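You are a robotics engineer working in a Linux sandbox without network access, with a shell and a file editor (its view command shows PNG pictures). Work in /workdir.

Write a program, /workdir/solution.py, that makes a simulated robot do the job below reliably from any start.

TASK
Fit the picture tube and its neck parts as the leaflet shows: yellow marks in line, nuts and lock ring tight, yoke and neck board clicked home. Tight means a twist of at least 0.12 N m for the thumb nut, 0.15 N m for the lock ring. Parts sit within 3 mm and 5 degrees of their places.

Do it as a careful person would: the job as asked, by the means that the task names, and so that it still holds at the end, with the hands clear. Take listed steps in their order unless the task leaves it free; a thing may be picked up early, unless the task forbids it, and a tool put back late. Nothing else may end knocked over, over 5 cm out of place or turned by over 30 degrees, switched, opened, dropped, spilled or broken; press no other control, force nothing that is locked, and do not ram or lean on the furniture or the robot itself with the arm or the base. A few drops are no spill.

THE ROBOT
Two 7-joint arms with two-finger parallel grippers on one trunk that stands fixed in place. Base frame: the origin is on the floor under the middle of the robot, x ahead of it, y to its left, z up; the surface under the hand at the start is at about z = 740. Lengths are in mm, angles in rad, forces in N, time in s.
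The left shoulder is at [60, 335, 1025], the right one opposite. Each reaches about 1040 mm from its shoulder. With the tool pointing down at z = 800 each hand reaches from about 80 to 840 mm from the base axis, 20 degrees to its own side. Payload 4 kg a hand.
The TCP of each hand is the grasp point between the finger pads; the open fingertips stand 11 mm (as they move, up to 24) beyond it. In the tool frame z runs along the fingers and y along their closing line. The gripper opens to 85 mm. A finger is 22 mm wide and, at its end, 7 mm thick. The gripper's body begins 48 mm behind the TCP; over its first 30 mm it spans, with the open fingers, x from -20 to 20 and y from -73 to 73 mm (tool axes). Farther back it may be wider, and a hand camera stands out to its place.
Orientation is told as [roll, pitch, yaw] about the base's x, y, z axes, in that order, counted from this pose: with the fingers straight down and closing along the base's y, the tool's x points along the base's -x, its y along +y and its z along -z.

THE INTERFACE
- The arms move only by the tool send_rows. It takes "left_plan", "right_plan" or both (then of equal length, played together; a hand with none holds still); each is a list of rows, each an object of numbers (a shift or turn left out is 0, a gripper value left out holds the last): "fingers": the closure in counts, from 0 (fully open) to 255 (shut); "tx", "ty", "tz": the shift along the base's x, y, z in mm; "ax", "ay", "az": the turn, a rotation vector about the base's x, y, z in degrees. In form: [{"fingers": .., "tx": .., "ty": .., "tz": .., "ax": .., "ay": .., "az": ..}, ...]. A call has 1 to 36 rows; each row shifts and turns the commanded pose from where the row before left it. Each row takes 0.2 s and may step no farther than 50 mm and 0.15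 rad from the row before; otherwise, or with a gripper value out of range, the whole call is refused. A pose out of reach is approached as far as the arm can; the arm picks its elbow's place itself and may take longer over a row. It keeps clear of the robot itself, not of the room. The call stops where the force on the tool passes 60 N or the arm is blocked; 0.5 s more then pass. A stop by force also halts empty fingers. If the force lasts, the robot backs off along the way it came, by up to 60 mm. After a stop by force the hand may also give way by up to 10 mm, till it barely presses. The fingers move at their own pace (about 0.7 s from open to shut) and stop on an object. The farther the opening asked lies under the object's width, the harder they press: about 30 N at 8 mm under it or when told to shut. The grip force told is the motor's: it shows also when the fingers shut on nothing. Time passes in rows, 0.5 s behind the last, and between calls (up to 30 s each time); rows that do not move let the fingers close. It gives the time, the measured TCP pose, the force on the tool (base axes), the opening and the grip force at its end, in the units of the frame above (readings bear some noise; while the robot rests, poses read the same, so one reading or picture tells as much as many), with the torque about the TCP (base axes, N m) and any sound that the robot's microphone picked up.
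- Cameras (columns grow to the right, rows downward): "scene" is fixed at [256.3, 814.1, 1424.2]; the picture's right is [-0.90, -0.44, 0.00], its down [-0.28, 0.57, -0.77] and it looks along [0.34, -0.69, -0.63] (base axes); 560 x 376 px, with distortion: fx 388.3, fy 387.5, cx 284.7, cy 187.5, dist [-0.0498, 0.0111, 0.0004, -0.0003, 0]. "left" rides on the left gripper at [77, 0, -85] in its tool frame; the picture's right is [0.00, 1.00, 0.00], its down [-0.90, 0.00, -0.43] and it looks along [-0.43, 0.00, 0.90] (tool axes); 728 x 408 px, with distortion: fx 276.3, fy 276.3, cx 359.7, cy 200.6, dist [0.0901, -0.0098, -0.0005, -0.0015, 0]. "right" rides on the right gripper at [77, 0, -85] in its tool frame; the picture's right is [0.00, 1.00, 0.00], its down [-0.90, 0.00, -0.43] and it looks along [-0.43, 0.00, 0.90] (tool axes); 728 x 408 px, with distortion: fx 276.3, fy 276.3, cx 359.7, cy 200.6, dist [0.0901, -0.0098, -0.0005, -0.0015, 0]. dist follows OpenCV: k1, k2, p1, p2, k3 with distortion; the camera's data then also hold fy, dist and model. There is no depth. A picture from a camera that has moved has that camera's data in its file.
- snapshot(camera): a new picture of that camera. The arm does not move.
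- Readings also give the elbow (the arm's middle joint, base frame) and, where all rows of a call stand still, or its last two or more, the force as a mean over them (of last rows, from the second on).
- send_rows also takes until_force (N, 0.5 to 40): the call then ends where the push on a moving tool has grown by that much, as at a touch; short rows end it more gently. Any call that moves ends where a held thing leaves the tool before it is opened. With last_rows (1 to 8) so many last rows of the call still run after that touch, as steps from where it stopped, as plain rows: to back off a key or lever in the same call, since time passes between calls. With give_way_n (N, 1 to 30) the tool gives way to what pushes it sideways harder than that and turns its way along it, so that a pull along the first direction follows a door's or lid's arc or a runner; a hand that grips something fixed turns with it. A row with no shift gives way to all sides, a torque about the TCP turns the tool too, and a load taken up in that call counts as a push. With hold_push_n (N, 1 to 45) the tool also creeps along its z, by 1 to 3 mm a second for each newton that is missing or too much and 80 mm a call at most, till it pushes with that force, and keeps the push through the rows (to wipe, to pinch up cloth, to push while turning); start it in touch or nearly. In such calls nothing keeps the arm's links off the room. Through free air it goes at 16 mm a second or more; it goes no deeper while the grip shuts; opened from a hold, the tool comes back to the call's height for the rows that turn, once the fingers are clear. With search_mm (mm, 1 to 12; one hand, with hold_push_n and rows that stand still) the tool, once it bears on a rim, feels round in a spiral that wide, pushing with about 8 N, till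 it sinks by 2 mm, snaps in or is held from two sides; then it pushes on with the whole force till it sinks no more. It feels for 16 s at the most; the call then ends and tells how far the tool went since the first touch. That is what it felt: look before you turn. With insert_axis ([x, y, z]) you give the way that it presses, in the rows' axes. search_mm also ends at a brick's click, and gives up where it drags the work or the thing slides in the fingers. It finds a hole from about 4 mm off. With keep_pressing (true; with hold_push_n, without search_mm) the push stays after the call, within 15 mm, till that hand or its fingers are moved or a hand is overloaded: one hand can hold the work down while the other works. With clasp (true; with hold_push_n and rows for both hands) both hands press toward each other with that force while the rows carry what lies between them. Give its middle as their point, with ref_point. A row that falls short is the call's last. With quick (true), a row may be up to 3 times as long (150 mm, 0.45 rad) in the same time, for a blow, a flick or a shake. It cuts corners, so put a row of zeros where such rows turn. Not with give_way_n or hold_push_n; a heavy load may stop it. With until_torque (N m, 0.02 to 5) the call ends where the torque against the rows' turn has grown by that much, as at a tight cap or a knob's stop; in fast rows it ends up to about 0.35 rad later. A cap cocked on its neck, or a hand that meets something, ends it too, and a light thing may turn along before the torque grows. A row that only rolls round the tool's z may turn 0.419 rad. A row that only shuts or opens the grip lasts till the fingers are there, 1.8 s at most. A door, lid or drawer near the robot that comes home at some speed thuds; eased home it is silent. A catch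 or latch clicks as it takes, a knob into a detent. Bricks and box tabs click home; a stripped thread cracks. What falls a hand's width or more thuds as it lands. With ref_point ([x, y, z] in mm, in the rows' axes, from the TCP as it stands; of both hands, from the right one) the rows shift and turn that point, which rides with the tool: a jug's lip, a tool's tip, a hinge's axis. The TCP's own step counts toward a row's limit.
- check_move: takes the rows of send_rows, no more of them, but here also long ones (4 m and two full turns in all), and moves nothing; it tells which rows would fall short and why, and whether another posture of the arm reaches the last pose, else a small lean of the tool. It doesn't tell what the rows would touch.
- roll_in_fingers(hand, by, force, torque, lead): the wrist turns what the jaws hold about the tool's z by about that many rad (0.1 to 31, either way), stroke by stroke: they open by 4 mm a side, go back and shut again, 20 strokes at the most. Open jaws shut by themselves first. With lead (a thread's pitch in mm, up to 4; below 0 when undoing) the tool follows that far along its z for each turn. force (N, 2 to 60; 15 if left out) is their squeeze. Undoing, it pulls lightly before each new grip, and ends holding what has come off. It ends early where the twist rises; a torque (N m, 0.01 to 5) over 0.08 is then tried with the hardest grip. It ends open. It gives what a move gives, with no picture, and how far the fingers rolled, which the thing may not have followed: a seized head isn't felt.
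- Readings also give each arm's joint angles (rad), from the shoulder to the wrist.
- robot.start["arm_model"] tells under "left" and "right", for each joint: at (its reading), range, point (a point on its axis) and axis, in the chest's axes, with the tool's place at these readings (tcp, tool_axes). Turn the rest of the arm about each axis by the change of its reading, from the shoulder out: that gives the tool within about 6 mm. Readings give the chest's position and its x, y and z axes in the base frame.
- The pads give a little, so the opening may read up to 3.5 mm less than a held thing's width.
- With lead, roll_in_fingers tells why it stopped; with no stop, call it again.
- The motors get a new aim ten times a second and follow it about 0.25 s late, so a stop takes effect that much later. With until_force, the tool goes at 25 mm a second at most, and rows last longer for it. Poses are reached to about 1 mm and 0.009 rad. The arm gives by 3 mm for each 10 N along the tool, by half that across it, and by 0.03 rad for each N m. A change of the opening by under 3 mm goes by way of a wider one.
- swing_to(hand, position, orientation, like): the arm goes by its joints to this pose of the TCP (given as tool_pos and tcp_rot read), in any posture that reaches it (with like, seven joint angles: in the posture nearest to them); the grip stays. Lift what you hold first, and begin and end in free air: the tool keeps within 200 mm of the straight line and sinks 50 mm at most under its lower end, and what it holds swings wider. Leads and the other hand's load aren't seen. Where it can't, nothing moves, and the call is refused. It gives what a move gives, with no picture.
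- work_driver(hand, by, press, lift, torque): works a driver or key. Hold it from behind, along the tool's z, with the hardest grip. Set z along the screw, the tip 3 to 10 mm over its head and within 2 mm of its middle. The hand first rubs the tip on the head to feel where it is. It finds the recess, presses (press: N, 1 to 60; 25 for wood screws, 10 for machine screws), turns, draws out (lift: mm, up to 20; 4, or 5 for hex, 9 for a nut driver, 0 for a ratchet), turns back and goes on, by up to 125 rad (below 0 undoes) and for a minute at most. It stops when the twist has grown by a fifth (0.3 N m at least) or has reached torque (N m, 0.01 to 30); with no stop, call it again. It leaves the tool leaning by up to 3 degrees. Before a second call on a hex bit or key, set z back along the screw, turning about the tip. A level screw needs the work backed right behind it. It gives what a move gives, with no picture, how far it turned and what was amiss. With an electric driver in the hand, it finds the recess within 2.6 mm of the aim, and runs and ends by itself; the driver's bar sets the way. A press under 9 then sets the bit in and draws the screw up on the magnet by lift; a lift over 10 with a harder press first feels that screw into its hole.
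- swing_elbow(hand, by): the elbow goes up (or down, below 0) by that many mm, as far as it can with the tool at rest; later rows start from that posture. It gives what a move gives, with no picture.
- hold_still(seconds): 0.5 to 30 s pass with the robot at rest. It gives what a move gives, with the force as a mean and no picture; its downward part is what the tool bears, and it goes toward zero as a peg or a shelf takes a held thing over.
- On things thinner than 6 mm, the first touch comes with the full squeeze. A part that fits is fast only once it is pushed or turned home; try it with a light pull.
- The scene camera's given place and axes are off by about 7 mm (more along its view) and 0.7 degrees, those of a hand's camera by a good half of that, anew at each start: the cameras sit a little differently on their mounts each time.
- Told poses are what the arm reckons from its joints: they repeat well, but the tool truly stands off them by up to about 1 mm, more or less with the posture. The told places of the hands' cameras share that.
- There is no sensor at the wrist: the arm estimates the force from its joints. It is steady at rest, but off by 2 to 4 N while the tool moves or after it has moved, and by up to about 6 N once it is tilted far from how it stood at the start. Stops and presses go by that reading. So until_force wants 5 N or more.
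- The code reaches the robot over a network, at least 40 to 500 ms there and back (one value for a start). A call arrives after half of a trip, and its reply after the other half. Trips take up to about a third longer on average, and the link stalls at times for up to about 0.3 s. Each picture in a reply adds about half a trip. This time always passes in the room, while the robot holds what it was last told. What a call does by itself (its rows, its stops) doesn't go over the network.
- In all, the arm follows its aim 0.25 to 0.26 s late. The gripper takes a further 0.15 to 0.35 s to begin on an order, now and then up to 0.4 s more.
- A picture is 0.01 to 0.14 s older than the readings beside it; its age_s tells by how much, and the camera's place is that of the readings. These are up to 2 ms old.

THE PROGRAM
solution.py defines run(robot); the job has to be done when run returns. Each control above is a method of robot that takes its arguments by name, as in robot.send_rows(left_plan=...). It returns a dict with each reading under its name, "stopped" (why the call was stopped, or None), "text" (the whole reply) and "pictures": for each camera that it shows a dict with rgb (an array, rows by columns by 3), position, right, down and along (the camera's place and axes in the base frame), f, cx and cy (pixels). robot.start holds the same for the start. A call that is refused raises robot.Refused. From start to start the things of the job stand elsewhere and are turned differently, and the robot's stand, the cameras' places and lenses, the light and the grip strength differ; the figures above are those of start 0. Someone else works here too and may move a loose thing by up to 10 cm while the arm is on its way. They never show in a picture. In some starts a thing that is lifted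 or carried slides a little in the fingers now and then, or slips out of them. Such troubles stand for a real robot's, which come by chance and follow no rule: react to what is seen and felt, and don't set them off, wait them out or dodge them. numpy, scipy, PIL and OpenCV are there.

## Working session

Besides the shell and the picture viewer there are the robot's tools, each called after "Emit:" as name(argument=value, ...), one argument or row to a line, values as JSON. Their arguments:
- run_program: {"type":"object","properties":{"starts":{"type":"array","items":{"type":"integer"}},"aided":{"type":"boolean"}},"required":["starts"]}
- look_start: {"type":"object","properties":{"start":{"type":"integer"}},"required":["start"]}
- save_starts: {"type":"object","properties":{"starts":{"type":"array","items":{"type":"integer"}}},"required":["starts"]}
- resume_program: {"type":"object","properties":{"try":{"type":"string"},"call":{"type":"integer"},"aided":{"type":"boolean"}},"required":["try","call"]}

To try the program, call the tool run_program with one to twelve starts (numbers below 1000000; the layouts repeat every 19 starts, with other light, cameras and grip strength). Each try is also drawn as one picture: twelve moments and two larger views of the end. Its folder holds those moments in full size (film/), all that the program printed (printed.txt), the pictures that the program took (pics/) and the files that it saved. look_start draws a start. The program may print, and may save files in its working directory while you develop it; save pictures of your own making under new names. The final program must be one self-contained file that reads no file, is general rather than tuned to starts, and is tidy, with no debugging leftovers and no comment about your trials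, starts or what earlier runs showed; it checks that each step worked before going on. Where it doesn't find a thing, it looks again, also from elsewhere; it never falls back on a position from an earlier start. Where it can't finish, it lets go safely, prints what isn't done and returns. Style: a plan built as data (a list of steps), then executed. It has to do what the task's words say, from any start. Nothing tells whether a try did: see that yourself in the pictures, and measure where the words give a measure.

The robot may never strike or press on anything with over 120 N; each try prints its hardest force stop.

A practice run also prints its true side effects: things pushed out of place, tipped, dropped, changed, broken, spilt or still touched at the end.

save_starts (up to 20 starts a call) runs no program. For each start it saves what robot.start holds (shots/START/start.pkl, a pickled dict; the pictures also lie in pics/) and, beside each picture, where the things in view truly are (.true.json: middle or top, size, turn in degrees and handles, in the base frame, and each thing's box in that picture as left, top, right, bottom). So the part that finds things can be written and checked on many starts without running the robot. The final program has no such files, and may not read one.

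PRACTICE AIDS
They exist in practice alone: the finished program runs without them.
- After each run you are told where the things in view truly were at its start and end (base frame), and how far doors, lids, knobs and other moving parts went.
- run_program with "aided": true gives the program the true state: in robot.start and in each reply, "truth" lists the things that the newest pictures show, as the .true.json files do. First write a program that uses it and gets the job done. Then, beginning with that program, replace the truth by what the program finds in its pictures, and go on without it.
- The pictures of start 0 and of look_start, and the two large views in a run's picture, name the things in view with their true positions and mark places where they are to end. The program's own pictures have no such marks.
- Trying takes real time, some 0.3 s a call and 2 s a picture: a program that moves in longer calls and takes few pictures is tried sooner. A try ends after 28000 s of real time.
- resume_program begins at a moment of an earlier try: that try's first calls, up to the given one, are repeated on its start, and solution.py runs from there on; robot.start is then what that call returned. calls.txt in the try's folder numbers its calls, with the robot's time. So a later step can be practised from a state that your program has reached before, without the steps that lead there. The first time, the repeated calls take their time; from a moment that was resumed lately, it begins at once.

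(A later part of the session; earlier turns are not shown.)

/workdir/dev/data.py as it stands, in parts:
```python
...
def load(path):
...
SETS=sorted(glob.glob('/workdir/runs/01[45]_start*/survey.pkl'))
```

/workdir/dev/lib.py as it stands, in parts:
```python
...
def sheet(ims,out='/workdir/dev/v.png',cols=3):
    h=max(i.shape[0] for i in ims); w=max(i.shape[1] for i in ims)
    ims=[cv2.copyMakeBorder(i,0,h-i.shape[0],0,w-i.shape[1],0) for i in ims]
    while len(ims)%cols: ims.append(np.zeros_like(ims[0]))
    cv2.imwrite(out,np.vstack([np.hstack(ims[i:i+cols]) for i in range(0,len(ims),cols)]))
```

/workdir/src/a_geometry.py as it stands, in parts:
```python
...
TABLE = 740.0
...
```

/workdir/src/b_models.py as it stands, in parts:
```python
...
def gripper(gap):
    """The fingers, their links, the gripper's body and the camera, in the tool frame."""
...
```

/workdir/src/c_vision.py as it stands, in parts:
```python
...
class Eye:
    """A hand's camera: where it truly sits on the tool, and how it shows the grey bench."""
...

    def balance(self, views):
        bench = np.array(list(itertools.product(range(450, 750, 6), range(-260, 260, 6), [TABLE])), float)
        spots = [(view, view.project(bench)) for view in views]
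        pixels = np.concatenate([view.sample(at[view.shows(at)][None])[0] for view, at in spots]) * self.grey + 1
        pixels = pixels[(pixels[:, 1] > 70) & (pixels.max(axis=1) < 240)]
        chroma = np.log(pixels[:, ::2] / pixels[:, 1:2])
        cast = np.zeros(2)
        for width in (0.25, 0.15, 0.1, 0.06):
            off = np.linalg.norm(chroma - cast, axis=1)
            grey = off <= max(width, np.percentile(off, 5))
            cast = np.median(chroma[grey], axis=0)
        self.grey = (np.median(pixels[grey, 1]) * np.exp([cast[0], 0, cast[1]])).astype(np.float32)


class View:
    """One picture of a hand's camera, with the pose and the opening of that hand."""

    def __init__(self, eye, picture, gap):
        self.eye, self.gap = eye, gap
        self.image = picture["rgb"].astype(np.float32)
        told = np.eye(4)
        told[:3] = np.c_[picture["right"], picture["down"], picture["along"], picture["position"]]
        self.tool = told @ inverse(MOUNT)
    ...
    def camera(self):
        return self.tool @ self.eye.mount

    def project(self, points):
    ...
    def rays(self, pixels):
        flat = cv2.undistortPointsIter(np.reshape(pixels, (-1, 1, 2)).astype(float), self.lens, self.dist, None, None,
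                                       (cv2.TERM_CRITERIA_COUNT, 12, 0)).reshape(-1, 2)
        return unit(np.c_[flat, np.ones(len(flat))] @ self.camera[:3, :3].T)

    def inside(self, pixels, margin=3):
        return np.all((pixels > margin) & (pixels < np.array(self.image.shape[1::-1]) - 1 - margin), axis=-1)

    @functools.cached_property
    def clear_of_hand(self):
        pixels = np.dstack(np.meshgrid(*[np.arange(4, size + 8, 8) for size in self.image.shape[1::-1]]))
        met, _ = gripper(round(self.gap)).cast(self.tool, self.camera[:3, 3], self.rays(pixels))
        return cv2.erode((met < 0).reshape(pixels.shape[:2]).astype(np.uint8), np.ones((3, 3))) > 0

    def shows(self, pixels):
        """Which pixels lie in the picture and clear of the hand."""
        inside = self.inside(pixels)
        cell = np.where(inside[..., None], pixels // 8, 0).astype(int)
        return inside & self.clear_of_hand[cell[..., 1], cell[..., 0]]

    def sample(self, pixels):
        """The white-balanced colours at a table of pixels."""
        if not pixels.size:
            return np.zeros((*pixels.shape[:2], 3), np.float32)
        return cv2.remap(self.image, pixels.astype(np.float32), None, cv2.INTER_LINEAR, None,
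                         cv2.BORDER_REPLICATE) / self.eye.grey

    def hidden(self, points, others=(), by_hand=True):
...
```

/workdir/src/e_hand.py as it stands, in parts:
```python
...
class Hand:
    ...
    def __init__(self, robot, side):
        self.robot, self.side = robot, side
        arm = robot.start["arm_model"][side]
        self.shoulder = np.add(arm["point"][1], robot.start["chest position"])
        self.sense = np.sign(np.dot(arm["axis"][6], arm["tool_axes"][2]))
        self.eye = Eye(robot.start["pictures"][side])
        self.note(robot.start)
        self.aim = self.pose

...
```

```bash
cd /workdir && cat exp/common.py dev/lib.py dev/data.py dev/t2.py dev/build.py dev/tab.py; cat solution.py | tail -70
```

```text
import pickle
np.set_printoptions(suppress=True,precision=2,linewidth=200)
def counts(gap): return float(np.interp(gap,[0,8.4,18.1,32.2,45.2,58.2,72.2,85.3],[255,230,200,160,120,80,40,0]))
def rep(h,tag):
    r=h.reply; s=h.side
    extra=[l for l in r['text'].split('\n') if not l.startswith(('left_','right_','time','chest','truth')) and l.strip()]
    print(tag,'t',r['time'],h.pose[:3,3],np.degrees(r[s+'_tcp_rot']),'F',h.force,'T',r[s+'_wrist_torque'],'gap',h.gap,r[s+'_grip_force'],'stop',r['stopped'],[e[:300] for e in extra])
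def fingers(h,c):
    aim=h.aim; h.call('send_rows',**{h.side+'_plan':[{'fingers':c}]}); h.aim=aim
def settle(h,goal):
    h.move(goal)
    for i in range(3):
        d,a=apart(h.pose,goal)
        if d<0.7 and a<0.45: break
        t=goal@inverse(h.pose); g=h.aim.copy(); g[:3,:3]=t[:3,:3]@g[:3,:3]; g[:3,3]+=goal[:3,3]-h.pose[:3,3]; h.move(g)
def truth(robot,cam='scene'):
    r=robot.snapshot(camera=cam); return r['truth']
def show(T,*names):
    for t in (T['things'] if isinstance(T,dict) else T):
        if any(n in t['name'] for n in names): print('   TRUTH',{k:v for k,v in t.items() if k not in('box','size')})
def things(T,name): return [t for t in (T['things'] if isinstance(T,dict) else T) if name in t['name']]
def snap(h,name):
    q=h.robot.snapshot(camera=h.side); q['read']={k:v for k,v in h.reply.items() if k not in('pictures','truth')}
    pickle.dump(q,open(name+'.pkl','wb')); return q.get('truth')
def hands(robot):
    robot.start.setdefault('pictures',{})
    for s in('left','right'):
        if s not in robot.start['pictures']: robot.start['pictures'][s]=robot.snapshot(camera=s)['pictures'][s]
    if 'left_tool_pos' not in robot.start: robot.start.update({k:v for k,v in robot.hold_still(seconds=0.5).items() if k!='pictures'})
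    return Hand(robot,'left'),Hand(robot,'right')
def still(h,n=1,**kw): return h.call('send_rows',**{h.side+'_plan':[{}]*n},**kw)
def near(T,name,xy,r=30): return [t for t in things(T,name) if np.hypot(*(np.array(t['centre'][:2])-xy))<r]
def tip(g): return finger_tip(g)+0.3
def twist(h,deg,per=24,pitch=0,pre=(),post=(),**kw):
    n=int(np.ceil(abs(deg)/per)); rows=list(pre)+[{'az':deg/n,'tz':pitch*deg/n/360}]*n+list(post)
    return h.call('send_rows',**{h.side+'_plan':rows},**kw)
import pickle,glob,json,sys,time,numpy as np
np.set_printoptions(suppress=True,precision=2,linewidth=200)
for _f in sorted(glob.glob('/workdir/src/[a-z]_*.py')): exec(compile(open(_f).read(),_f,'exec'))
def draw(view,items,sc=2,box_=None,hand=False,reach=3):
    im=np.clip(view.image/view.eye.grey*140,0,255).astype(np.uint8)[:,:,::-1]
    if box_ is None and items:
        q=np.concatenate([view.project(place(p,m.corners)) for m,p in items]); lo=np.clip(q.min(0)-12,0,[700,380]).astype(int); hi=np.clip(q.max(0)+12,lo+20,[728,408]).astype(int); box_=[*lo,*hi]
    if box_ is None: box_=[0,0,728,408]
    im=im[box_[1]:box_[3],box_[0]:box_[2]]
    if sc>20: sc=sc/max(im.shape[:2])
    im=cv2.resize(im,None,fx=sc,fy=sc,interpolation=cv2.INTER_CUBIC)
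    f=lambda q:tuple(np.round(((q-box_[:2])+.5)*sc-.5).astype(int))
    for m,p in items:
        l=outline(view,m,p,by_hand=not hand); q,w=trace(l,reach)
        for a,b,c in zip(view.project(l.points),q,w): cv2.circle(im,f(a),1,(0,255,0) if c>0 and np.linalg.norm(a-b)<1 else (0,255,255) if c>0 else (255,0,255),-1)
    return im
def sheet(ims,out='/workdir/dev/v.png',cols=3):
    h=max(i.shape[0] for i in ims); w=max(i.shape[1] for i in ims)
    ims=[cv2.copyMakeBorder(i,0,h-i.shape[0],0,w-i.shape[1],0) for i in ims]
    while len(ims)%cols: ims.append(np.zeros_like(ims[0]))
    cv2.imwrite(out,np.vstack([np.hstack(ims[i:i+cols]) for i in range(0,len(ims),cols)]))
exec(open('/workdir/dev/lib.py').read())
def load(path):
    d=pickle.load(open(path,'rb')); eyes={h:Eye() for h in('left','right')}
    vs=[]
    for v in d['views']:
        w=View(eyes[v['side']],v['picture'],v['gap']); w.tag=v['tag']; w.side=v['side']; w.raw=v['picture']['rgb']; vs.append(w)
    for h in eyes: eyes[h].balance([v for v in vs if v.side==h and v.tag=='s'])
    T={}
    for tr in [d['start']['truth']]+[v['truth'] for v in d['views']]:
        for t in (tr['things'] if isinstance(tr,dict) else tr): T[t['name'],tuple(t['centre'])]=t
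    return eyes,vs,list(T.values())
SETS=sorted(glob.glob('/workdir/runs/01[45]_start*/survey.pkl'))
exec(open('/workdir/dev/data.py').read())
out={}
for p in SETS:
    eyes,vs,T=load(p); t0=time.time()
    f=[t for t in T if 'front' in t['name']][0]; F=frame((*f['centre'][:2],740),(0,0,f['yaw']))@shift(-25)
    t=[t for t in T if t['name']=='picture tube'][0]; P=frame((*t['centre'][:2],754),(0,0,t['yaw']))
    o=p[14:26]
    for h in eyes:
        V=[v for v in vs if v.side==h and v.tag[:3]=='cal']+[[v for v in vs if v.side==h and v.tag=='s'][-1]]
        F2,fi=calibrate(eyes[h],V,F,[(TUBE,P)])
        s=fit(FRONT,F2,V,(5,5,2,1,1,3),[(TUBE,P)],reaches=(2,))
        e=[fit(FRONT,F2,[v],(5,5,.01,.01,.01,3),[(TUBE,P)],reaches=(2,2)).pose[:2,3]-F2[:2,3] for v in V]
        print(o,h[0],eyes[h].grey.round(),eyes[h].mount[:3,3]-MOUNT[:3,3],turn_of(inverse(MOUNT)@eyes[h].mount),'F',F2[:3,3]-F[:3,3],'fing',fi[:3,3],'%.2f'%s.edges,'%.2f'%abs(np.array(e)).max(),'%.1fs'%(time.time()-t0))
        out[p,h]=eyes[h].mount
pickle.dump(out,open('/workdir/dev/mounts.pkl','wb'))
import glob,sys
src=''.join(open(f).read() for f in sorted(glob.glob('/workdir/src/[a-z]_*.py')))
for f in sys.argv[1:]: src+='\n\n'+open(f).read()
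open('/workdir/solution.py','w').write(src)
import json,pickle,numpy as np,cv2
for s in range(19):
    st=pickle.load(open(f'shots/{s}/start.pkl','rb'))
    th={}
    for c in ['scene','left','right']:
        for t in json.load(open(f'shots/{s}/pics/000_{c}.true.json'))['things']:
            th[(t['name'],tuple(t['centre']))]=t
    print('---',s,'scene',st['pictures']['scene']['position'],st['pictures']['scene']['rgb'].shape,round(st['pictures']['scene']['f']),'L',st['left_tool_pos'],'R',st['right_tool_pos'],st['pictures']['left']['rgb'].shape,st['pictures']['left']['f'],st['chest position'])
    print('; '.join(f"{t['name'].replace('magnet ring','')} {[int(x) for x in t['centre']]} {t['yaw']:.0f}" + (f" {t['size']}" if 'magnet' not in t['name'] and 'nut' not in t['name'] else '') for k,t in sorted(th.items())))
            return False
        if "hold_push_n" not in options:
            self.aim = goals[-1]
        return True

    def swing(self, goal):
        """Goes to a pose in free air by the joints, into the plain posture with the elbow up."""
        like = [-self.sense * np.radians(bearing(self.wrist(goal))), 0.5, 0, 1.2, 0, 1.5,
                self.sense * np.radians(180 - self.heading(goal))]
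        self.call("swing_to", hand=self.side, position=goal[:3, 3].tolist(), like=np.array(like).tolist(),
                  orientation=Rotation.from_matrix((goal @ DOWN)[:3, :3]).as_euler("xyz").tolist())


import pickle
np.set_printoptions(suppress=True,precision=2,linewidth=200)
def counts(gap): return float(np.interp(gap,[0,8.4,18.1,32.2,45.2,58.2,72.2,85.3],[255,230,200,160,120,80,40,0]))
def rep(h,tag):
    r=h.reply; s=h.side
    extra=[l for l in r['text'].split('\n') if not l.startswith(('left_','right_','time','chest','truth')) and l.strip()]
    print(tag,'t',r['time'],h.pose[:3,3],np.degrees(r[s+'_tcp_rot']),'F',h.force,'T',r[s+'_wrist_torque'],'gap',h.gap,r[s+'_grip_force'],'stop',r['stopped'],[e[:300] for e in extra])
def fingers(h,c):
    aim=h.aim; h.call('send_rows',**{h.side+'_plan':[{'fingers':c}]}); h.aim=aim
def settle(h,goal):
    h.move(goal)
    for i in range(3):
        d,a=apart(h.pose,goal)
        if d<0.7 and a<0.45: break
        t=goal@inverse(h.pose); g=h.aim.copy(); g[:3,:3]=t[:3,:3]@g[:3,:3]; g[:3,3]+=goal[:3,3]-h.pose[:3,3]; h.move(g)
def truth(robot,cam='scene'):
    r=robot.snapshot(camera=cam); return r['truth']
def show(T,*names):
    for t in (T['things'] if isinstance(T,dict) else T):
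        if any(n in t['name'] for n in names): print('   TRUTH',{k:v for k,v in t.items() if k not in('box','size')})
def things(T,name): return [t for t in (T['things'] if isinstance(T,dict) else T) if name in t['name']]
def snap(h,name):
    q=h.robot.snapshot(camera=h.side); q['read']={k:v for k,v in h.reply.items() if k not in('pictures','truth')}
    pickle.dump(q,open(name+'.pkl','wb')); return q.get('truth')
def hands(robot):
    robot.start.setdefault('pictures',{})
    for s in('left','right'):
        if s not in robot.start['pictures']: robot.start['pictures'][s]=robot.snapshot(camera=s)['pictures'][s]
    if 'left_tool_pos' not in robot.start: robot.start.update({k:v for k,v in robot.hold_still(seconds=0.5).items() if k!='pictures'})
    return Hand(robot,'left'),Hand(robot,'right')
def still(h,n=1,**kw): return h.call('send_rows',**{h.side+'_plan':[{}]*n},**kw)
def near(T,name,xy,r=30): return [t for t in things(T,name) if np.hypot(*(np.array(t['centre'][:2])-xy))<r]
def tip(g): return finger_tip(g)+0.3
def twist(h,deg,per=24,pitch=0,pre=(),post=(),**kw):
    n=int(np.ceil(abs(deg)/per)); rows=list(pre)+[{'az':deg/n,'tz':pitch*deg/n/360}]*n+list(post)
    return h.call('send_rows',**{h.side+'_plan':rows},**kw)


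def run(robot):
    L,R=hands(robot); T=robot.start['truth']; out=dict(start={k:v for k,v in robot.start.items()},views=[])
    def take(h,tag):
        q=robot.snapshot(camera=h.side); out['views'].append(dict(tag=tag,side=h.side,picture=q['pictures'][h.side],gap=h.gap,pose=h.pose,truth=q['truth']))
        print(tag,h.side,h.pose[:3,3],h.joints,h.reply[h.side+'_elbow'],h.reply['time'],'reach' in h.reply['text'])
    f=things(T,'front')[0]; c=np.array(f['centre'][:2],float)
    def cal(h):
        for k,(rho,gap) in enumerate(((60,30),(180,55),(300,85))):
            if h.side=='right': rho=360-rho
            d=c-h.shoulder[:2]; n=np.linalg.norm(d); p=h.shoulder[:2]+d/n*min(n,640)
            h.move(tool_pose((*p,980),bearing(d)+rho),fingers=counts(gap)); take(h,'cal%d'%k)
    for h in (R,L): h.move(shift(z=1100-h.pose[2,3])@h.pose)
    R.swing(tool_pose((540,-420,1080),-90)); take(R,'s')
    L.swing(tool_pose((540,420,1080),90))
    for y in(420,250,85): L.move(tool_pose((540,y,1080),90)); take(L,'s')
    cal(L); L.move(tool_pose((430,520,1080),90)); take(L,'park')
    for y in(-250,-85): R.move(tool_pose((540,y,1080),-90)); take(R,'s')
    cal(R)
    pickle.dump(out,open('survey.pkl','wb'))
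```

View /workdir/start0/pics/000_scene.png

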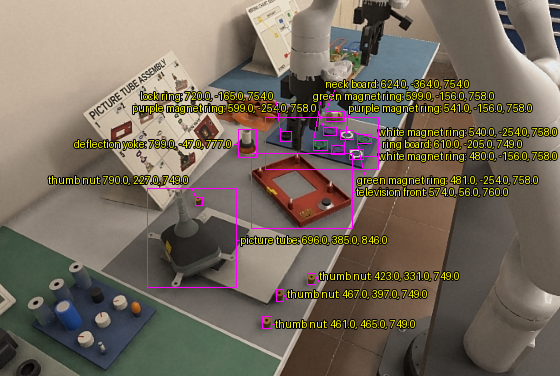

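```bash
cd /workdir && cat > dev/t3.py <<'E'
exec(open('/workdir/dev/data.py').read())
print(SETS)
eyes,vs,T=load(SETS[0])
for t in T: print(t)
sheet([v.raw[:,:,::-1] for v in vs],cols=3)
print([(v.tag,v.side) for v in vs])
E
python3 dev/t3.py
```

```text
['/workdir/runs/014_start0/survey.pkl', '/workdir/runs/014_start1/survey.pkl', '/workdir/runs/014_start3/survey.pkl', '/workdir/runs/014_start7/survey.pkl', '/workdir/runs/015_start11/survey.pkl', '/workdir/runs/015_start12/survey.pkl', '/workdir/runs/015_start13/survey.pkl', '/workdir/runs/015_start16/survey.pkl', '/workdir/runs/015_start17/survey.pkl', '/workdir/runs/015_start21/survey.pkl', '/workdir/runs/015_start22/survey.pkl', '/workdir/runs/015_start24/survey.pkl', '/workdir/runs/015_start25/survey.pkl', '/workdir/runs/015_start26/survey.pkl', '/workdir/runs/015_start27/survey.pkl', '/workdir/runs/015_start29/survey.pkl']
{'name': 'television front', 'centre': [574.0, 56.0, 760.0], 'size': [250.0, 164.0, 39.0], 'yaw': 148.0, 'tilt': 0, 'foot_top_z': [740.0, 779.0]}
{'name': 'picture tube', 'centre': [696.0, 385.0, 846.0], 'size': [178.0, 146.0, 185.0], 'yaw': 148.0, 'tilt': 0, 'foot_top_z': [754.0, 939.0]}
{'name': 'purple magnet ring', 'centre': [541.0, -156.0, 758.0], 'size': [51.0, 42.0, 4.0], 'yaw': 80.0, 'tilt': 0, 'foot_top_z': [756.0, 760.0]}
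{'name': 'purple magnet ring', 'centre': [599.0, -254.0, 758.0], 'size': [51.0, 42.0, 4.0], 'yaw': -100.0, 'tilt': 0, 'foot_top_z': [756.0, 760.0]}
{'name': 'white magnet ring', 'centre': [480.0, -156.0, 758.0], 'size': [51.0, 42.0, 4.0], 'yaw': 92.0, 'tilt': 0, 'foot_top_z': [756.0, 760.0]}
{'name': 'white magnet ring', 'centre': [540.0, -254.0, 758.0], 'size': [51.0, 42.0, 4.0], 'yaw': -88.0, 'tilt': 0, 'foot_top_z': [756.0, 760.0]}
{'name': 'green magnet ring', 'centre': [481.0, -254.0, 758.0], 'size': [51.0, 42.0, 4.0], 'yaw': -76.0, 'tilt': 0, 'foot_top_z': [756.0, 760.0]}
{'name': 'green magnet ring', 'centre': [599.0, -156.0, 758.0], 'size': [51.0, 42.0, 4.0], 'yaw': 104.0, 'tilt': 0, 'foot_top_z': [756.0, 760.0]}
{'name': 'thumb nut', 'centre': [461.0, 465.0, 749.0], 'size': [16.0, 16.0, 18.0], 'yaw': -14.0, 'tilt': 0, 'foot_top_z': [740.0, 758.0]}
{'name': 'thumb nut', 'centre': [423.0, 331.0, 749.0], 'size': [16.0, 16.0, 18.0], 'yaw': -141.0, 'tilt': 0, 'foot_top_z': [740.0, 758.0]}
{'name': 'thumb nut', 'centre': [467.0, 397.0, 749.0], 'size': [16.0, 16.0, 18.0], 'yaw': -43.0, 'tilt': 0, 'foot_top_z': [740.0, 758.0]}
{'name': 'thumb nut', 'centre': [790.0, 227.0, 749.0], 'size': [16.0, 16.0, 18.0], 'yaw': 45.0, 'tilt': 0, 'foot_top_z': [740.0, 758.0]}
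{'name': 'deflection yoke', 'centre': [799.0, -47.0, 777.0], 'size': [58.0, 58.0, 74.0], 'yaw': 39.0, 'tilt': 0, 'foot_top_z': [740.0, 814.0]}
{'name': 'lock ring', 'centre': [720.0, -165.0, 754.0], 'size': [40.0, 40.0, 12.0], 'yaw': 66.0, 'tilt': 0, 'foot_top_z': [748.0, 760.0]}
{'name': 'neck board', 'centre': [624.0, -364.0, 754.0], 'size': [50.0, 50.0, 28.0], 'yaw': -42.0, 'tilt': 0, 'foot_top_z': [740.0, 768.0]}
{'name': 'ring board', 'centre': [610.0, -205.0, 749.0], 'size': [180.0, 330.0, 19.0], 'yaw': -90.0, 'tilt': 0, 'foot_top_z': [740.0, 759.0]}
{'name': 'tube board', 'centre': [620.0, 330.0, 747.0], 'size': [190.0, 280.0, 14.0], 'yaw': -90.0, 'tilt': 0, 'foot_top_z': [740.0, 754.0]}
{'name': 'red loom', 'centre': [720.0, -486.0, 743.0], 'corners': [[737.0, -434.0, 742.0], [703.0, -434.0, 742.0], [697.0, -553.0, 745.0], [743.0, -553.0, 745.0]], 'top_z': 745.0}
[('s', 'right'), ('s', 'left'), ('s', 'left'), ('s', 'left'), ('cal0', 'left'), ('cal1', 'left'), ('cal2', 'left'), ('park', 'left'), ('s', 'right'), ('s', 'right'), ('cal0', 'right'), ('cal1', 'right'), ('cal2', 'right')]
```

View /workdir/dev/v.png

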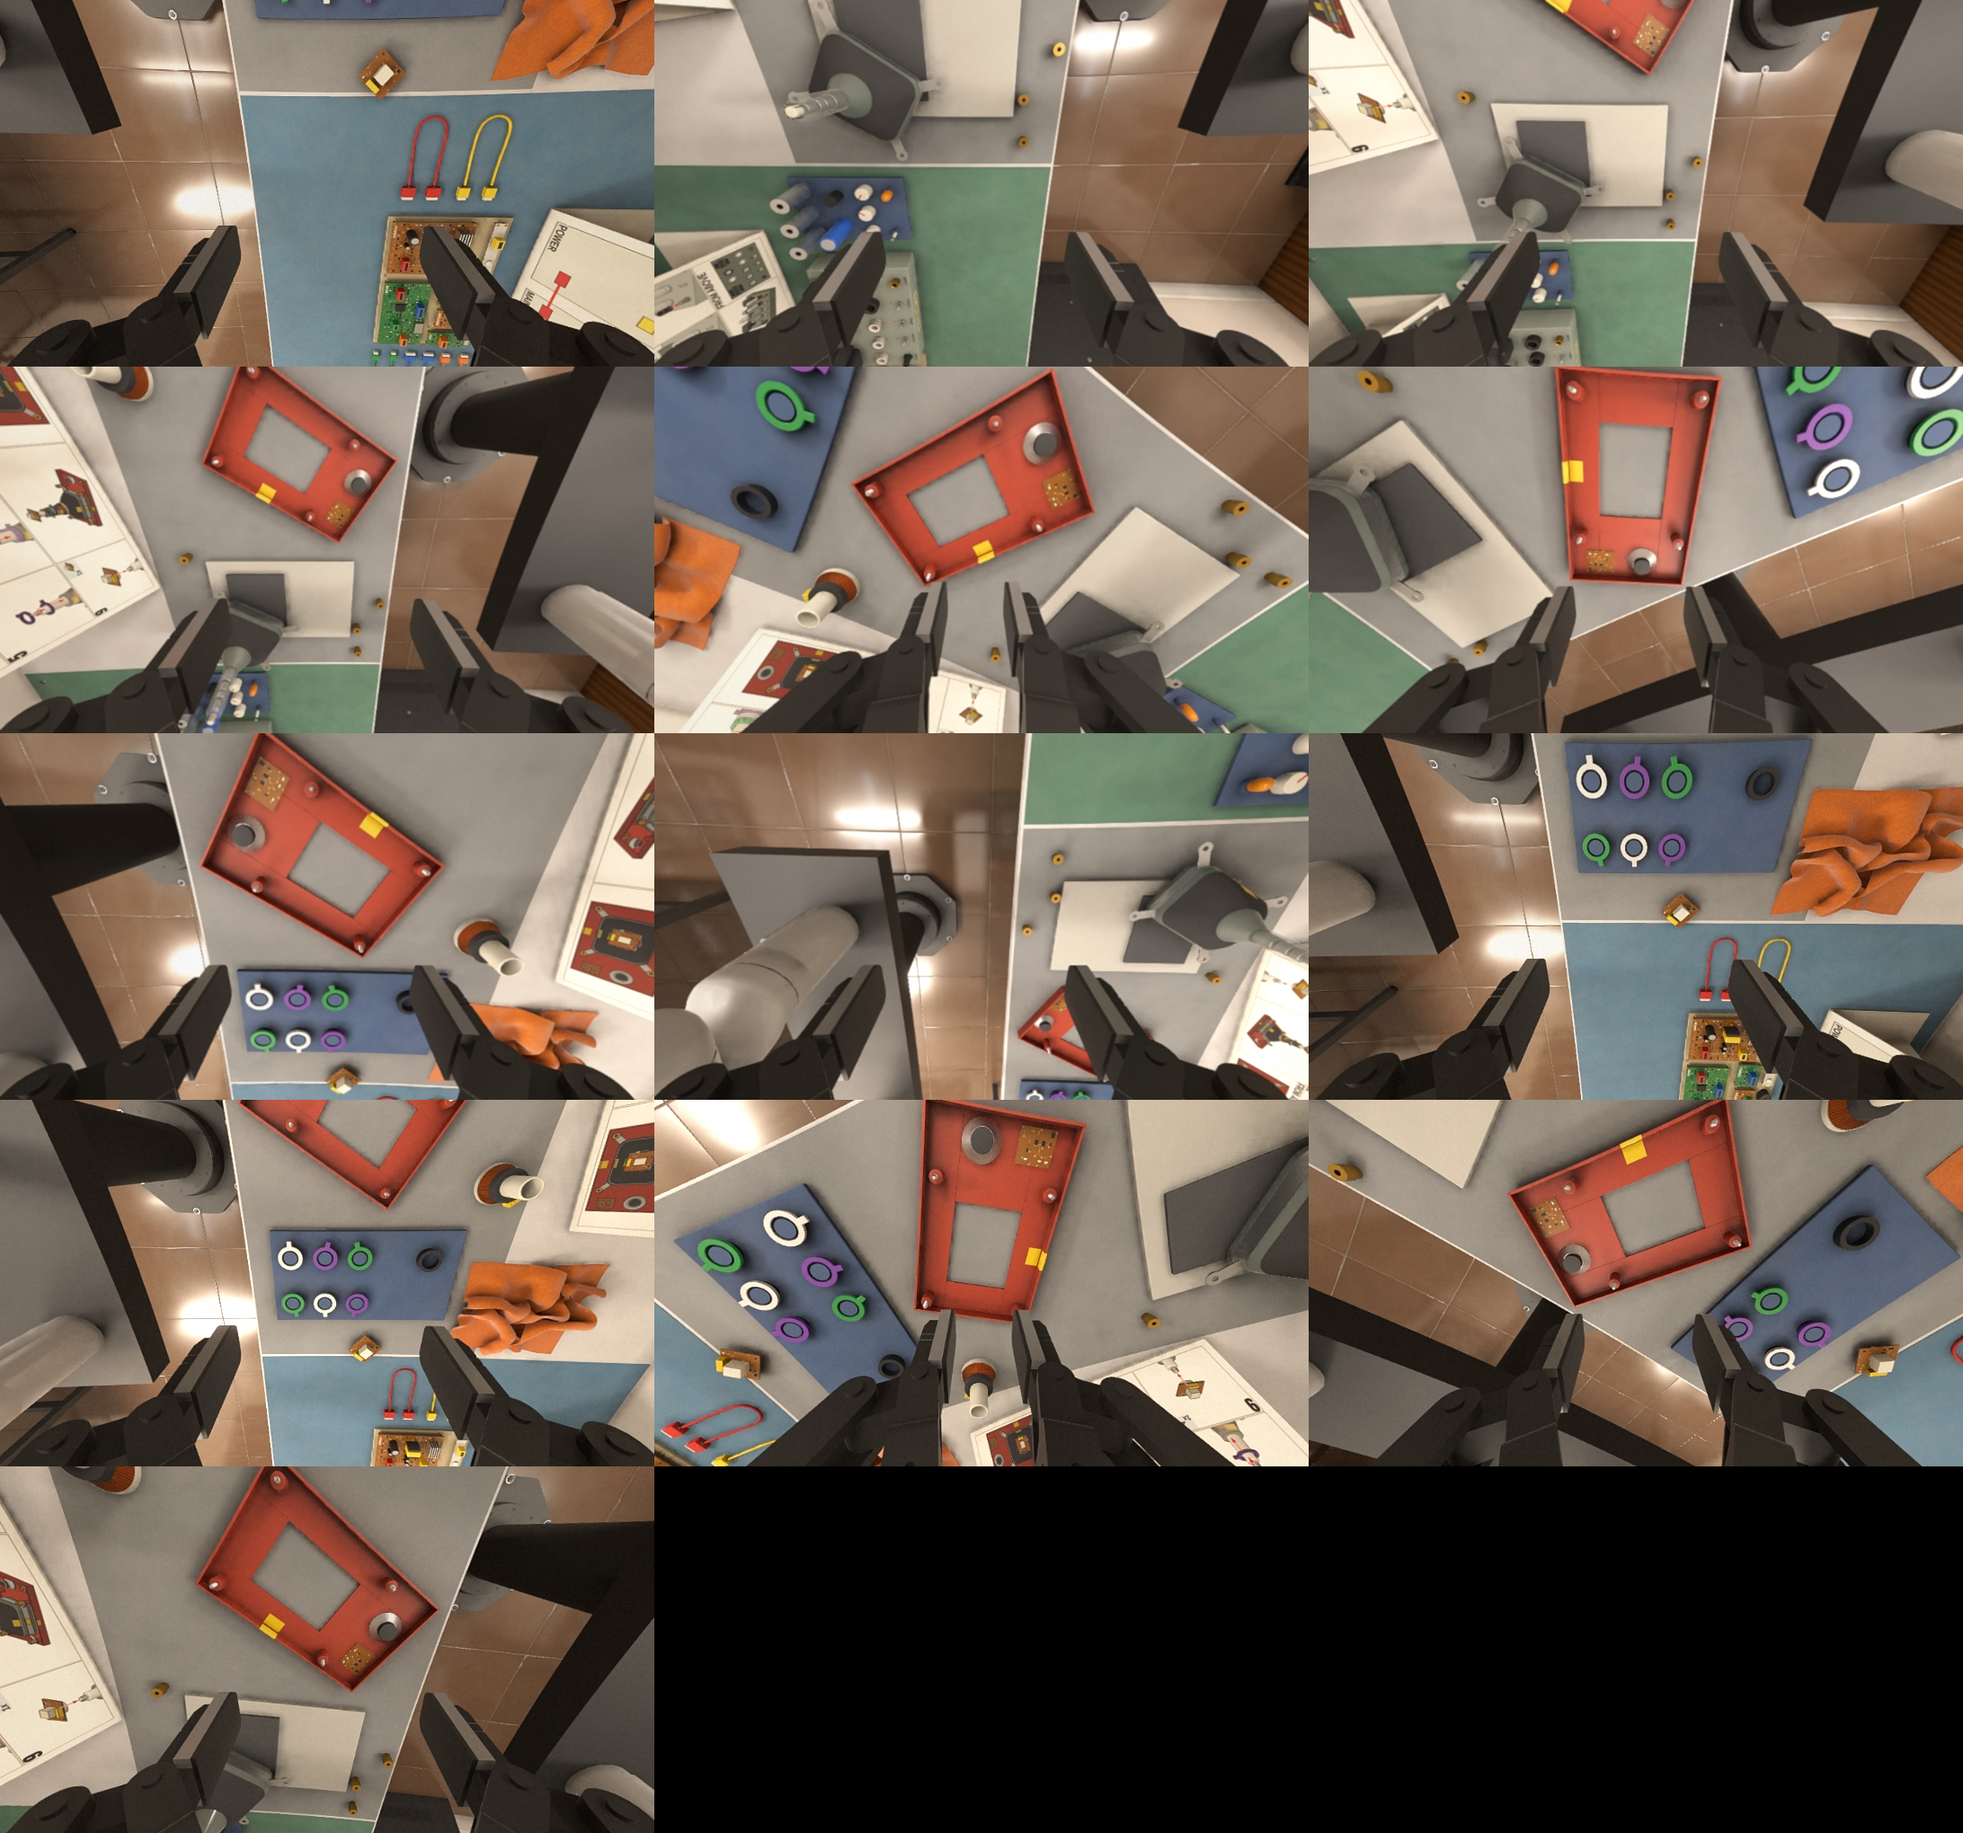

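```bash
cd /workdir && cat > dev/t3.py <<'E'
exec(open('/workdir/dev/data.py').read())
for p in SETS:
    eyes,vs,T=load(p)
    for h in eyes:
        V=[v for v in vs if v.side==h]
        o=[]
        for v in V[:4]:
            m=cv2.resize((~v.clear_of_hand).astype(np.uint8),None,fx=8,fy=8,interpolation=0)[:408,:728]
            m=cv2.erode(m,np.ones((35,35)))>0
            px=v.image[m]; o.append(px.mean(0))
        o=np.array(o); g=eyes[h].grey
        print(p[14:26],h[0],g.round(),np.log(g[::2]/g[1]).round(3),'hand',o.mean(0).round(),np.log(o.mean(0)[::2]/o.mean(0)[1]).round(3),o[:,1].round())
E
python3 dev/t3.py
```

```text
014_start0/s l [165. 154. 143.] [ 0.06 -0.08] hand [80. 74. 64.] [ 0.08 -0.14] [80. 80. 69. 67.]
014_start0/s r [ 88.  97. 114.] [-0.1   0.17] hand [65. 58. 49.] [ 0.12 -0.16] [59. 60. 64. 48.]
014_start1/s l [158. 153. 148.] [ 0.03 -0.03] hand [85. 82. 74.] [ 0.04 -0.1 ] [83. 92. 71. 82.]
014_start1/s r [125. 132. 132.] [-0.05 -0.  ] hand [48. 48. 45.] [-0.01 -0.06] [56. 53. 45. 39.]
014_start3/s l [139. 140. 139.] [-0.01 -0.  ] hand [41. 40. 38.] [ 0.01 -0.05] [41. 45. 38. 36.]
014_start3/s r [156. 159. 159.] [-0.01  0.  ] hand [54. 54. 51.] [ 0.   -0.04] [57. 59. 55. 44.]
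014_start7/s l [165. 164. 162.] [ 0.   -0.02] hand [67. 67. 62.] [ 0.   -0.08] [62. 69. 71. 65.]
014_start7/s r [157. 136. 123.] [ 0.14 -0.1 ] hand [76. 65. 56.] [ 0.16 -0.15] [81. 65. 64. 50.]
015_start11/ l [165. 168. 168.] [-0.02 -0.  ] hand [62. 62. 60.] [-0.   -0.04] [68. 64. 60. 56.]
015_start11/ r [135. 140. 141.] [-0.03  0.  ] hand [58. 59. 57.] [-0.02 -0.04] [66. 64. 58. 50.]
015_start12/ l [139. 139. 139.] [-0.  0.] hand [58. 58. 55.] [-0.   -0.05] [68. 54. 59. 52.]
015_start12/ r [129. 133. 133.] [-0.03  0.  ] hand [59. 60. 59.] [-0.03 -0.03] [67. 60. 58. 58.]
015_start13/ l [157. 155. 152.] [ 0.01 -0.02] hand [67. 66. 62.] [ 0.01 -0.08] [66. 68. 67. 66.]
015_start13/ r [142. 142. 140.] [ 0.   -0.02] hand [59. 58. 55.] [ 0.01 -0.06] [64. 59. 59. 51.]
015_start16/ l [154. 157. 156.] [-0.02 -0.01] hand [66. 68. 64.] [-0.02 -0.06] [64. 71. 67. 69.]
015_start16/ r [158. 153. 151.] [ 0.03 -0.02] hand [72. 67. 62.] [ 0.08 -0.07] [70. 71. 71. 54.]
015_start17/ l [177. 177. 169.] [ 0.   -0.05] hand [95. 94. 84.] [ 0.01 -0.11] [106.  93.  95.  81.]
015_start17/ r [131. 132. 127.] [-0.   -0.04] hand [52. 51. 47.] [ 0.02 -0.08] [58. 62. 51. 35.]
015_start21/ l [170. 165. 164.] [ 0.03 -0.01] hand [61. 59. 55.] [ 0.03 -0.07] [60. 63. 59. 55.]
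015_start21/ r [152. 153. 152.] [-0. -0.] hand [82. 80. 76.] [ 0.02 -0.05] [82. 94. 82. 62.]
015_start22/ l [174. 169. 163.] [ 0.03 -0.04] hand [71. 68. 61.] [ 0.04 -0.1 ] [66. 66. 68. 70.]
015_start22/ r [143. 151. 152.] [-0.06  0.  ] hand [57. 59. 55.] [-0.02 -0.06] [63. 63. 56. 52.]
015_start24/ l [165. 165. 166.] [0. 0.] hand [91. 90. 86.] [ 0.01 -0.05] [ 92. 104.  86.  80.]
015_start24/ r [147. 148. 155.] [-0.01  0.04] hand [63. 62. 63.] [0.01 0.01] [66. 68. 59. 55.]
015_start25/ l [148. 153. 152.] [-0.03 -0.01] hand [59. 62. 58.] [-0.04 -0.06] [63. 66. 64. 55.]
015_start25/ r [141. 136. 133.] [ 0.03 -0.03] hand [73. 68. 64.] [ 0.06 -0.06] [69. 75. 75. 53.]
015_start26/ l [134. 138. 134.] [-0.03 -0.03] hand [52. 52. 48.] [-0.01 -0.09] [53. 56. 52. 48.]
015_start26/ r [109. 108. 102.] [ 0.01 -0.06] hand [58. 57. 51.] [ 0.03 -0.1 ] [66. 58. 56. 47.]
015_start27/ l [153. 150. 145.] [ 0.02 -0.03] hand [73. 71. 65.] [ 0.03 -0.09] [73. 76. 73. 62.]
015_start27/ r [146. 149. 147.] [-0.02 -0.01] hand [77. 76. 72.] [ 0.01 -0.05] [90. 71. 80. 64.]
015_start29/ l [141. 135. 125.] [ 0.05 -0.07] hand [65. 61. 53.] [ 0.05 -0.14] [64. 58. 64. 59.]
015_start29/ r [151. 150. 144.] [ 0.   -0.04] hand [81. 79. 73.] [ 0.02 -0.08] [92. 75. 77. 71.]
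```

```bash
cd /workdir && python3 - <<'E'
import re
s=open('src/c_vision.py').read()
a=s.index("    def balance(self, views):"); b=s.index("class View:")
s=s[:a]+'''    def balance(self, views):
        """The hand's own black tells the colour cast roughly; the bench, where it has that cast, tells the rest."""
        hand = np.concatenate([view.image[4::8, 4::8][view.on_hand[:len(view.image[4::8]), :len(view.image[0, 4::8])]]
                               for view in views]).mean(axis=0)
        bench = np.array(list(itertools.product(range(400, 750, 6), range(-300, 300, 6), [TABLE])), float)
        spots = [(view, view.project(bench)) for view in views]
        pixels = np.concatenate([view.sample(at[view.shows(at)][None])[0] for view, at in spots]) * self.grey + 1
        pixels = pixels[(pixels[:, 1] > 70) & (pixels.max(axis=1) < 240)]
        chroma = np.log(pixels[:, ::2] / pixels[:, 1:2])
        cast = np.log(hand[::2] / hand[1]) + (-0.02, 0.05)
        for width in (0.08, 0.05):
            off = np.linalg.norm(chroma - cast, axis=1)
            grey = off <= max(width, np.percentile(off, 5))
            cast = np.median(chroma[grey], axis=0)
        self.grey = (np.median(pixels[grey, 1]) * np.exp([cast[0], 0, cast[1]])).astype(np.float32)


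'''+s[b:]
a=s.index("    @functools.cached_property\n    def clear_of_hand"); b=s.index("    def shows(self")
s=s[:a]+'''    @functools.cached_property
    def on_hand(self):
        """For each square of 8 pixels, whether it shows the hand itself."""
        pixels = np.dstack(np.meshgrid(*[np.arange(4, size + 8, 8) for size in self.image.shape[1::-1]]))
        met, _ = gripper(round(self.gap)).cast(self.tool, self.camera[:3, 3], self.rays(pixels))
        return (met >= 0).reshape(pixels.shape[:2])

    @functools.cached_property
    def clear_of_hand(self):
        return cv2.dilate(self.on_hand.astype(np.uint8), np.ones((3, 3))) == 0

'''+s[b:]
open('src/c_vision.py','w').write(s)
s=open('src/e_hand.py').read().replace('Eye(robot.start["pictures"][side])','Eye()'); open('src/e_hand.py','w').write(s)
E
python3 dev/t2.py | cut -c1-150
```

```text
014_start0/s l [167. 157. 145.] [1.85 1.21 2.92] [ 0.03  0.01 -0.15] F [-0.48 -0.38 -0.12] fing [-0.    0.   -0.02] 0.90 0.11 0.8s
014_start0/s r [160. 149. 135.] [-0.45 -3.34  2.41] [-0.2   0.06 -0.11] F [ 1.21 -0.9  -0.09] fing [-0.    0.   -0.01] 0.97 0.11 1.6s
014_start1/s l [158. 153. 148.] [3.86 0.18 3.1 ] [ 0.04  0.16 -0.26] F [1.26 1.4  0.54] fing [ 0.   -0.    0.04] 0.91 1.00 0.7s
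014_start1/s r [126. 133. 133.] [ 2.01 -3.67 -3.83] [ 0.07  0.46 -0.43] F [1.16 0.37 0.13] fing [0.   0.01 0.02] 0.95 0.31 1.5s
014_start3/s l [143. 144. 143.] [-0.65 -1.24 -4.54] [-0.15 -0.06  0.37] F [ 0.56  0.96 -0.33] fing [ 0.   -0.   -0.02] 0.94 0.25 0.7s
014_start3/s r [161. 164. 164.] [-1.48 -0.99 -1.38] [0.1  0.23 0.11] F [-0.27  0.71  0.07] fing [0.   0.   0.01] 0.93 0.15 1.3s
014_start7/s l [164. 163. 160.] [-1.88  0.59  3.47] [ 0.38 -0.28 -0.24] F [-0.95 -0.17 -0.32] fing [ 0.   -0.   -0.04] 0.93 0.45 0.7s
014_start7/s r [156. 135. 122.] [-1.72  3.53  9.1 ] [0.25 0.05 0.09] F [0.68 0.62 0.2 ] fing [ 0. -0. -0.] 0.89 0.16 1.3s
015_start11/ l [166. 170. 170.] [ 3.99 -2.77 -6.51] [-0.32  0.74  0.1 ] F [-0.13  0.57  0.19] fing [ 0.   -0.    0.03] 0.91 0.41 0.7s
015_start11/ r [137. 141. 142.] [-1.41 -0.2   3.58] [-0.24  0.06 -0.4 ] F [ 0.3  -0.97  0.25] fing [-0.   -0.    0.01] 0.89 0.30 1.4s
015_start12/ l [139. 139. 140.] [-0.45 -1.37  1.17] [ 0.1  -0.07  0.1 ] F [ 0.45  0.54 -0.33] fing [ 0.   -0.   -0.03] 0.84 0.34 0.7s
015_start12/ r [130. 134. 134.] [-1.07  2.31  2.8 ] [-0.18  0.05 -0.45] F [ 0.34 -0.85  0.33] fing [ 0.   -0.    0.02] 0.90 0.54 1.4s
015_start13/ l [158. 157. 154.] [-7.68 -3.12 11.08] [-0.28 -0.3   0.22] F [ 0.07  1.31 -1.12] fing [ 0.   -0.01 -0.13] 0.94 0.34 0.7s
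015_start13/ r [148. 148. 146.] [-1.43  1.36  3.58] [-0.13 -0.01  0.12] F [-0.79  0.26  0.26] fing [ 0.   -0.    0.01] 0.96 0.25 1.3s
015_start16/ l [153. 156. 156.] [ 2.77 -5.15 -1.15] [-0.56  0.06  0.24] F [ 0.06 -0.83 -0.6 ] fing [-0.01  0.   -0.05] 0.93 0.45 0.6s
015_start16/ r [159. 155. 152.] [ 5.61  5.8  -4.5 ] [-0.28 -0.    0.26] F [0.46 1.53 0.18] fing [-0.   -0.01  0.03] 0.91 0.48 1.3s
015_start17/ l [177. 177. 169.] [ 4.83 -0.77  5.63] [-0.53  0.13  0.19] F [ 1.18  0.74 -0.05] fing [-0.    0.   -0.02] 0.94 0.25 0.7s
015_start17/ r [132. 133. 128.] [-2.28 -0.27  1.03] [-0.24  0.25 -0.14] F [-1.09 -0.14 -0.08] fing [ 0.    0.   -0.01] 0.95 0.13 1.4s
015_start21/ l [171. 166. 165.] [-2.51 -1.96  0.89] [-0.1   0.15 -0.07] F [0.19 0.14 0.04] fing [-0.  0.  0.] 0.88 0.16 0.7s
015_start21/ r [156. 156. 156.] [-5.43 -5.91 10.19] [-0.07 -0.39 -0.22] F [-0.46  0.68  0.33] fing [-0.01  0.    0.  ] 0.93 0.15 1.4s
015_start22/ l [176. 171. 165.] [ 0.81  3.68 -1.73] [-0.23  0.1   0.35] F [-0.21  1.05  0.3 ] fing [-0.   -0.    0.03] 0.93 0.28 0.7s
015_start22/ r [146. 155. 155.] [ 3.23 -3.15 -4.63] [-0.16 -0.25 -0.14] F [ 0.82 -1.27  0.61] fing [-0.   -0.    0.07] 0.90 0.22 1.4s
015_start24/ l [166. 166. 167.] [ 0.2  -0.38  9.4 ] [-0.36  0.07 -0.03] F [-0.45  0.36  0.02] fing [-0.01 -0.   -0.02] 0.95 0.11 0.7s
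015_start24/ r [149. 151. 157.] [ 1.51 -2.64 -1.69] [-0.24  0.19 -0.11] F [-0.81 -0.09  0.11] fing [-0.    0.    0.01] 0.94 0.21 1.4s
015_start25/ l [151. 155. 154.] [-0.87  1.49  5.85] [-0.29  0.07 -0.21] F [-0.8  -0.38 -0.36] fing [-0.    0.   -0.05] 0.95 0.05 0.7s
015_start25/ r [143. 138. 135.] [ 5.38 -0.66  2.64] [-0.39  0.06  0.35] F [-0.04  0.64  0.2 ] fing [-0.01 -0.    0.01] 0.89 0.22 1.4s
015_start26/ l [135. 139. 135.] [ 4.48 -2.9  -5.39] [-0.12 -0.04 -0.12] F [ 0.11 -0.51 -0.13] fing [-0.  0.  0.] 0.91 0.11 0.7s
015_start26/ r [110. 109. 103.] [ 1.84 -1.    4.81] [0.2  0.1  0.14] F [1.36 1.97 0.67] fing [-0.    0.    0.05] 0.85 0.22 1.4s
015_start27/ l [157. 153. 149.] [-0.61  1.6   6.82] [-0.48 -0.09 -0.29] F [-1.58 -0.5  -0.19] fing [-0.   -0.   -0.03] 0.92 0.09 0.7s
015_start27/ r [147. 150. 149.] [ 2.34 -0.83  5.4 ] [-0.23  0.06  0.29] F [-0.35  0.18  0.44] fing [0.   0.   0.03] 0.90 0.24 1.4s
015_start29/ l [140. 134. 124.] [-0.43  2.99  4.2 ] [0.05 0.31 0.21] F [ 0.76 -0.6   0.02] fing [-0.01 -0.   -0.01] 0.93 0.29 0.7s
015_start29/ r [151. 151. 145.] [ 5.53 -0.54 -0.42] [-0.12  0.2   0.15] F [ 2.28 -1.04  0.41] fing [-0.01  0.    0.04] 0.90 0.22 1.4s
```

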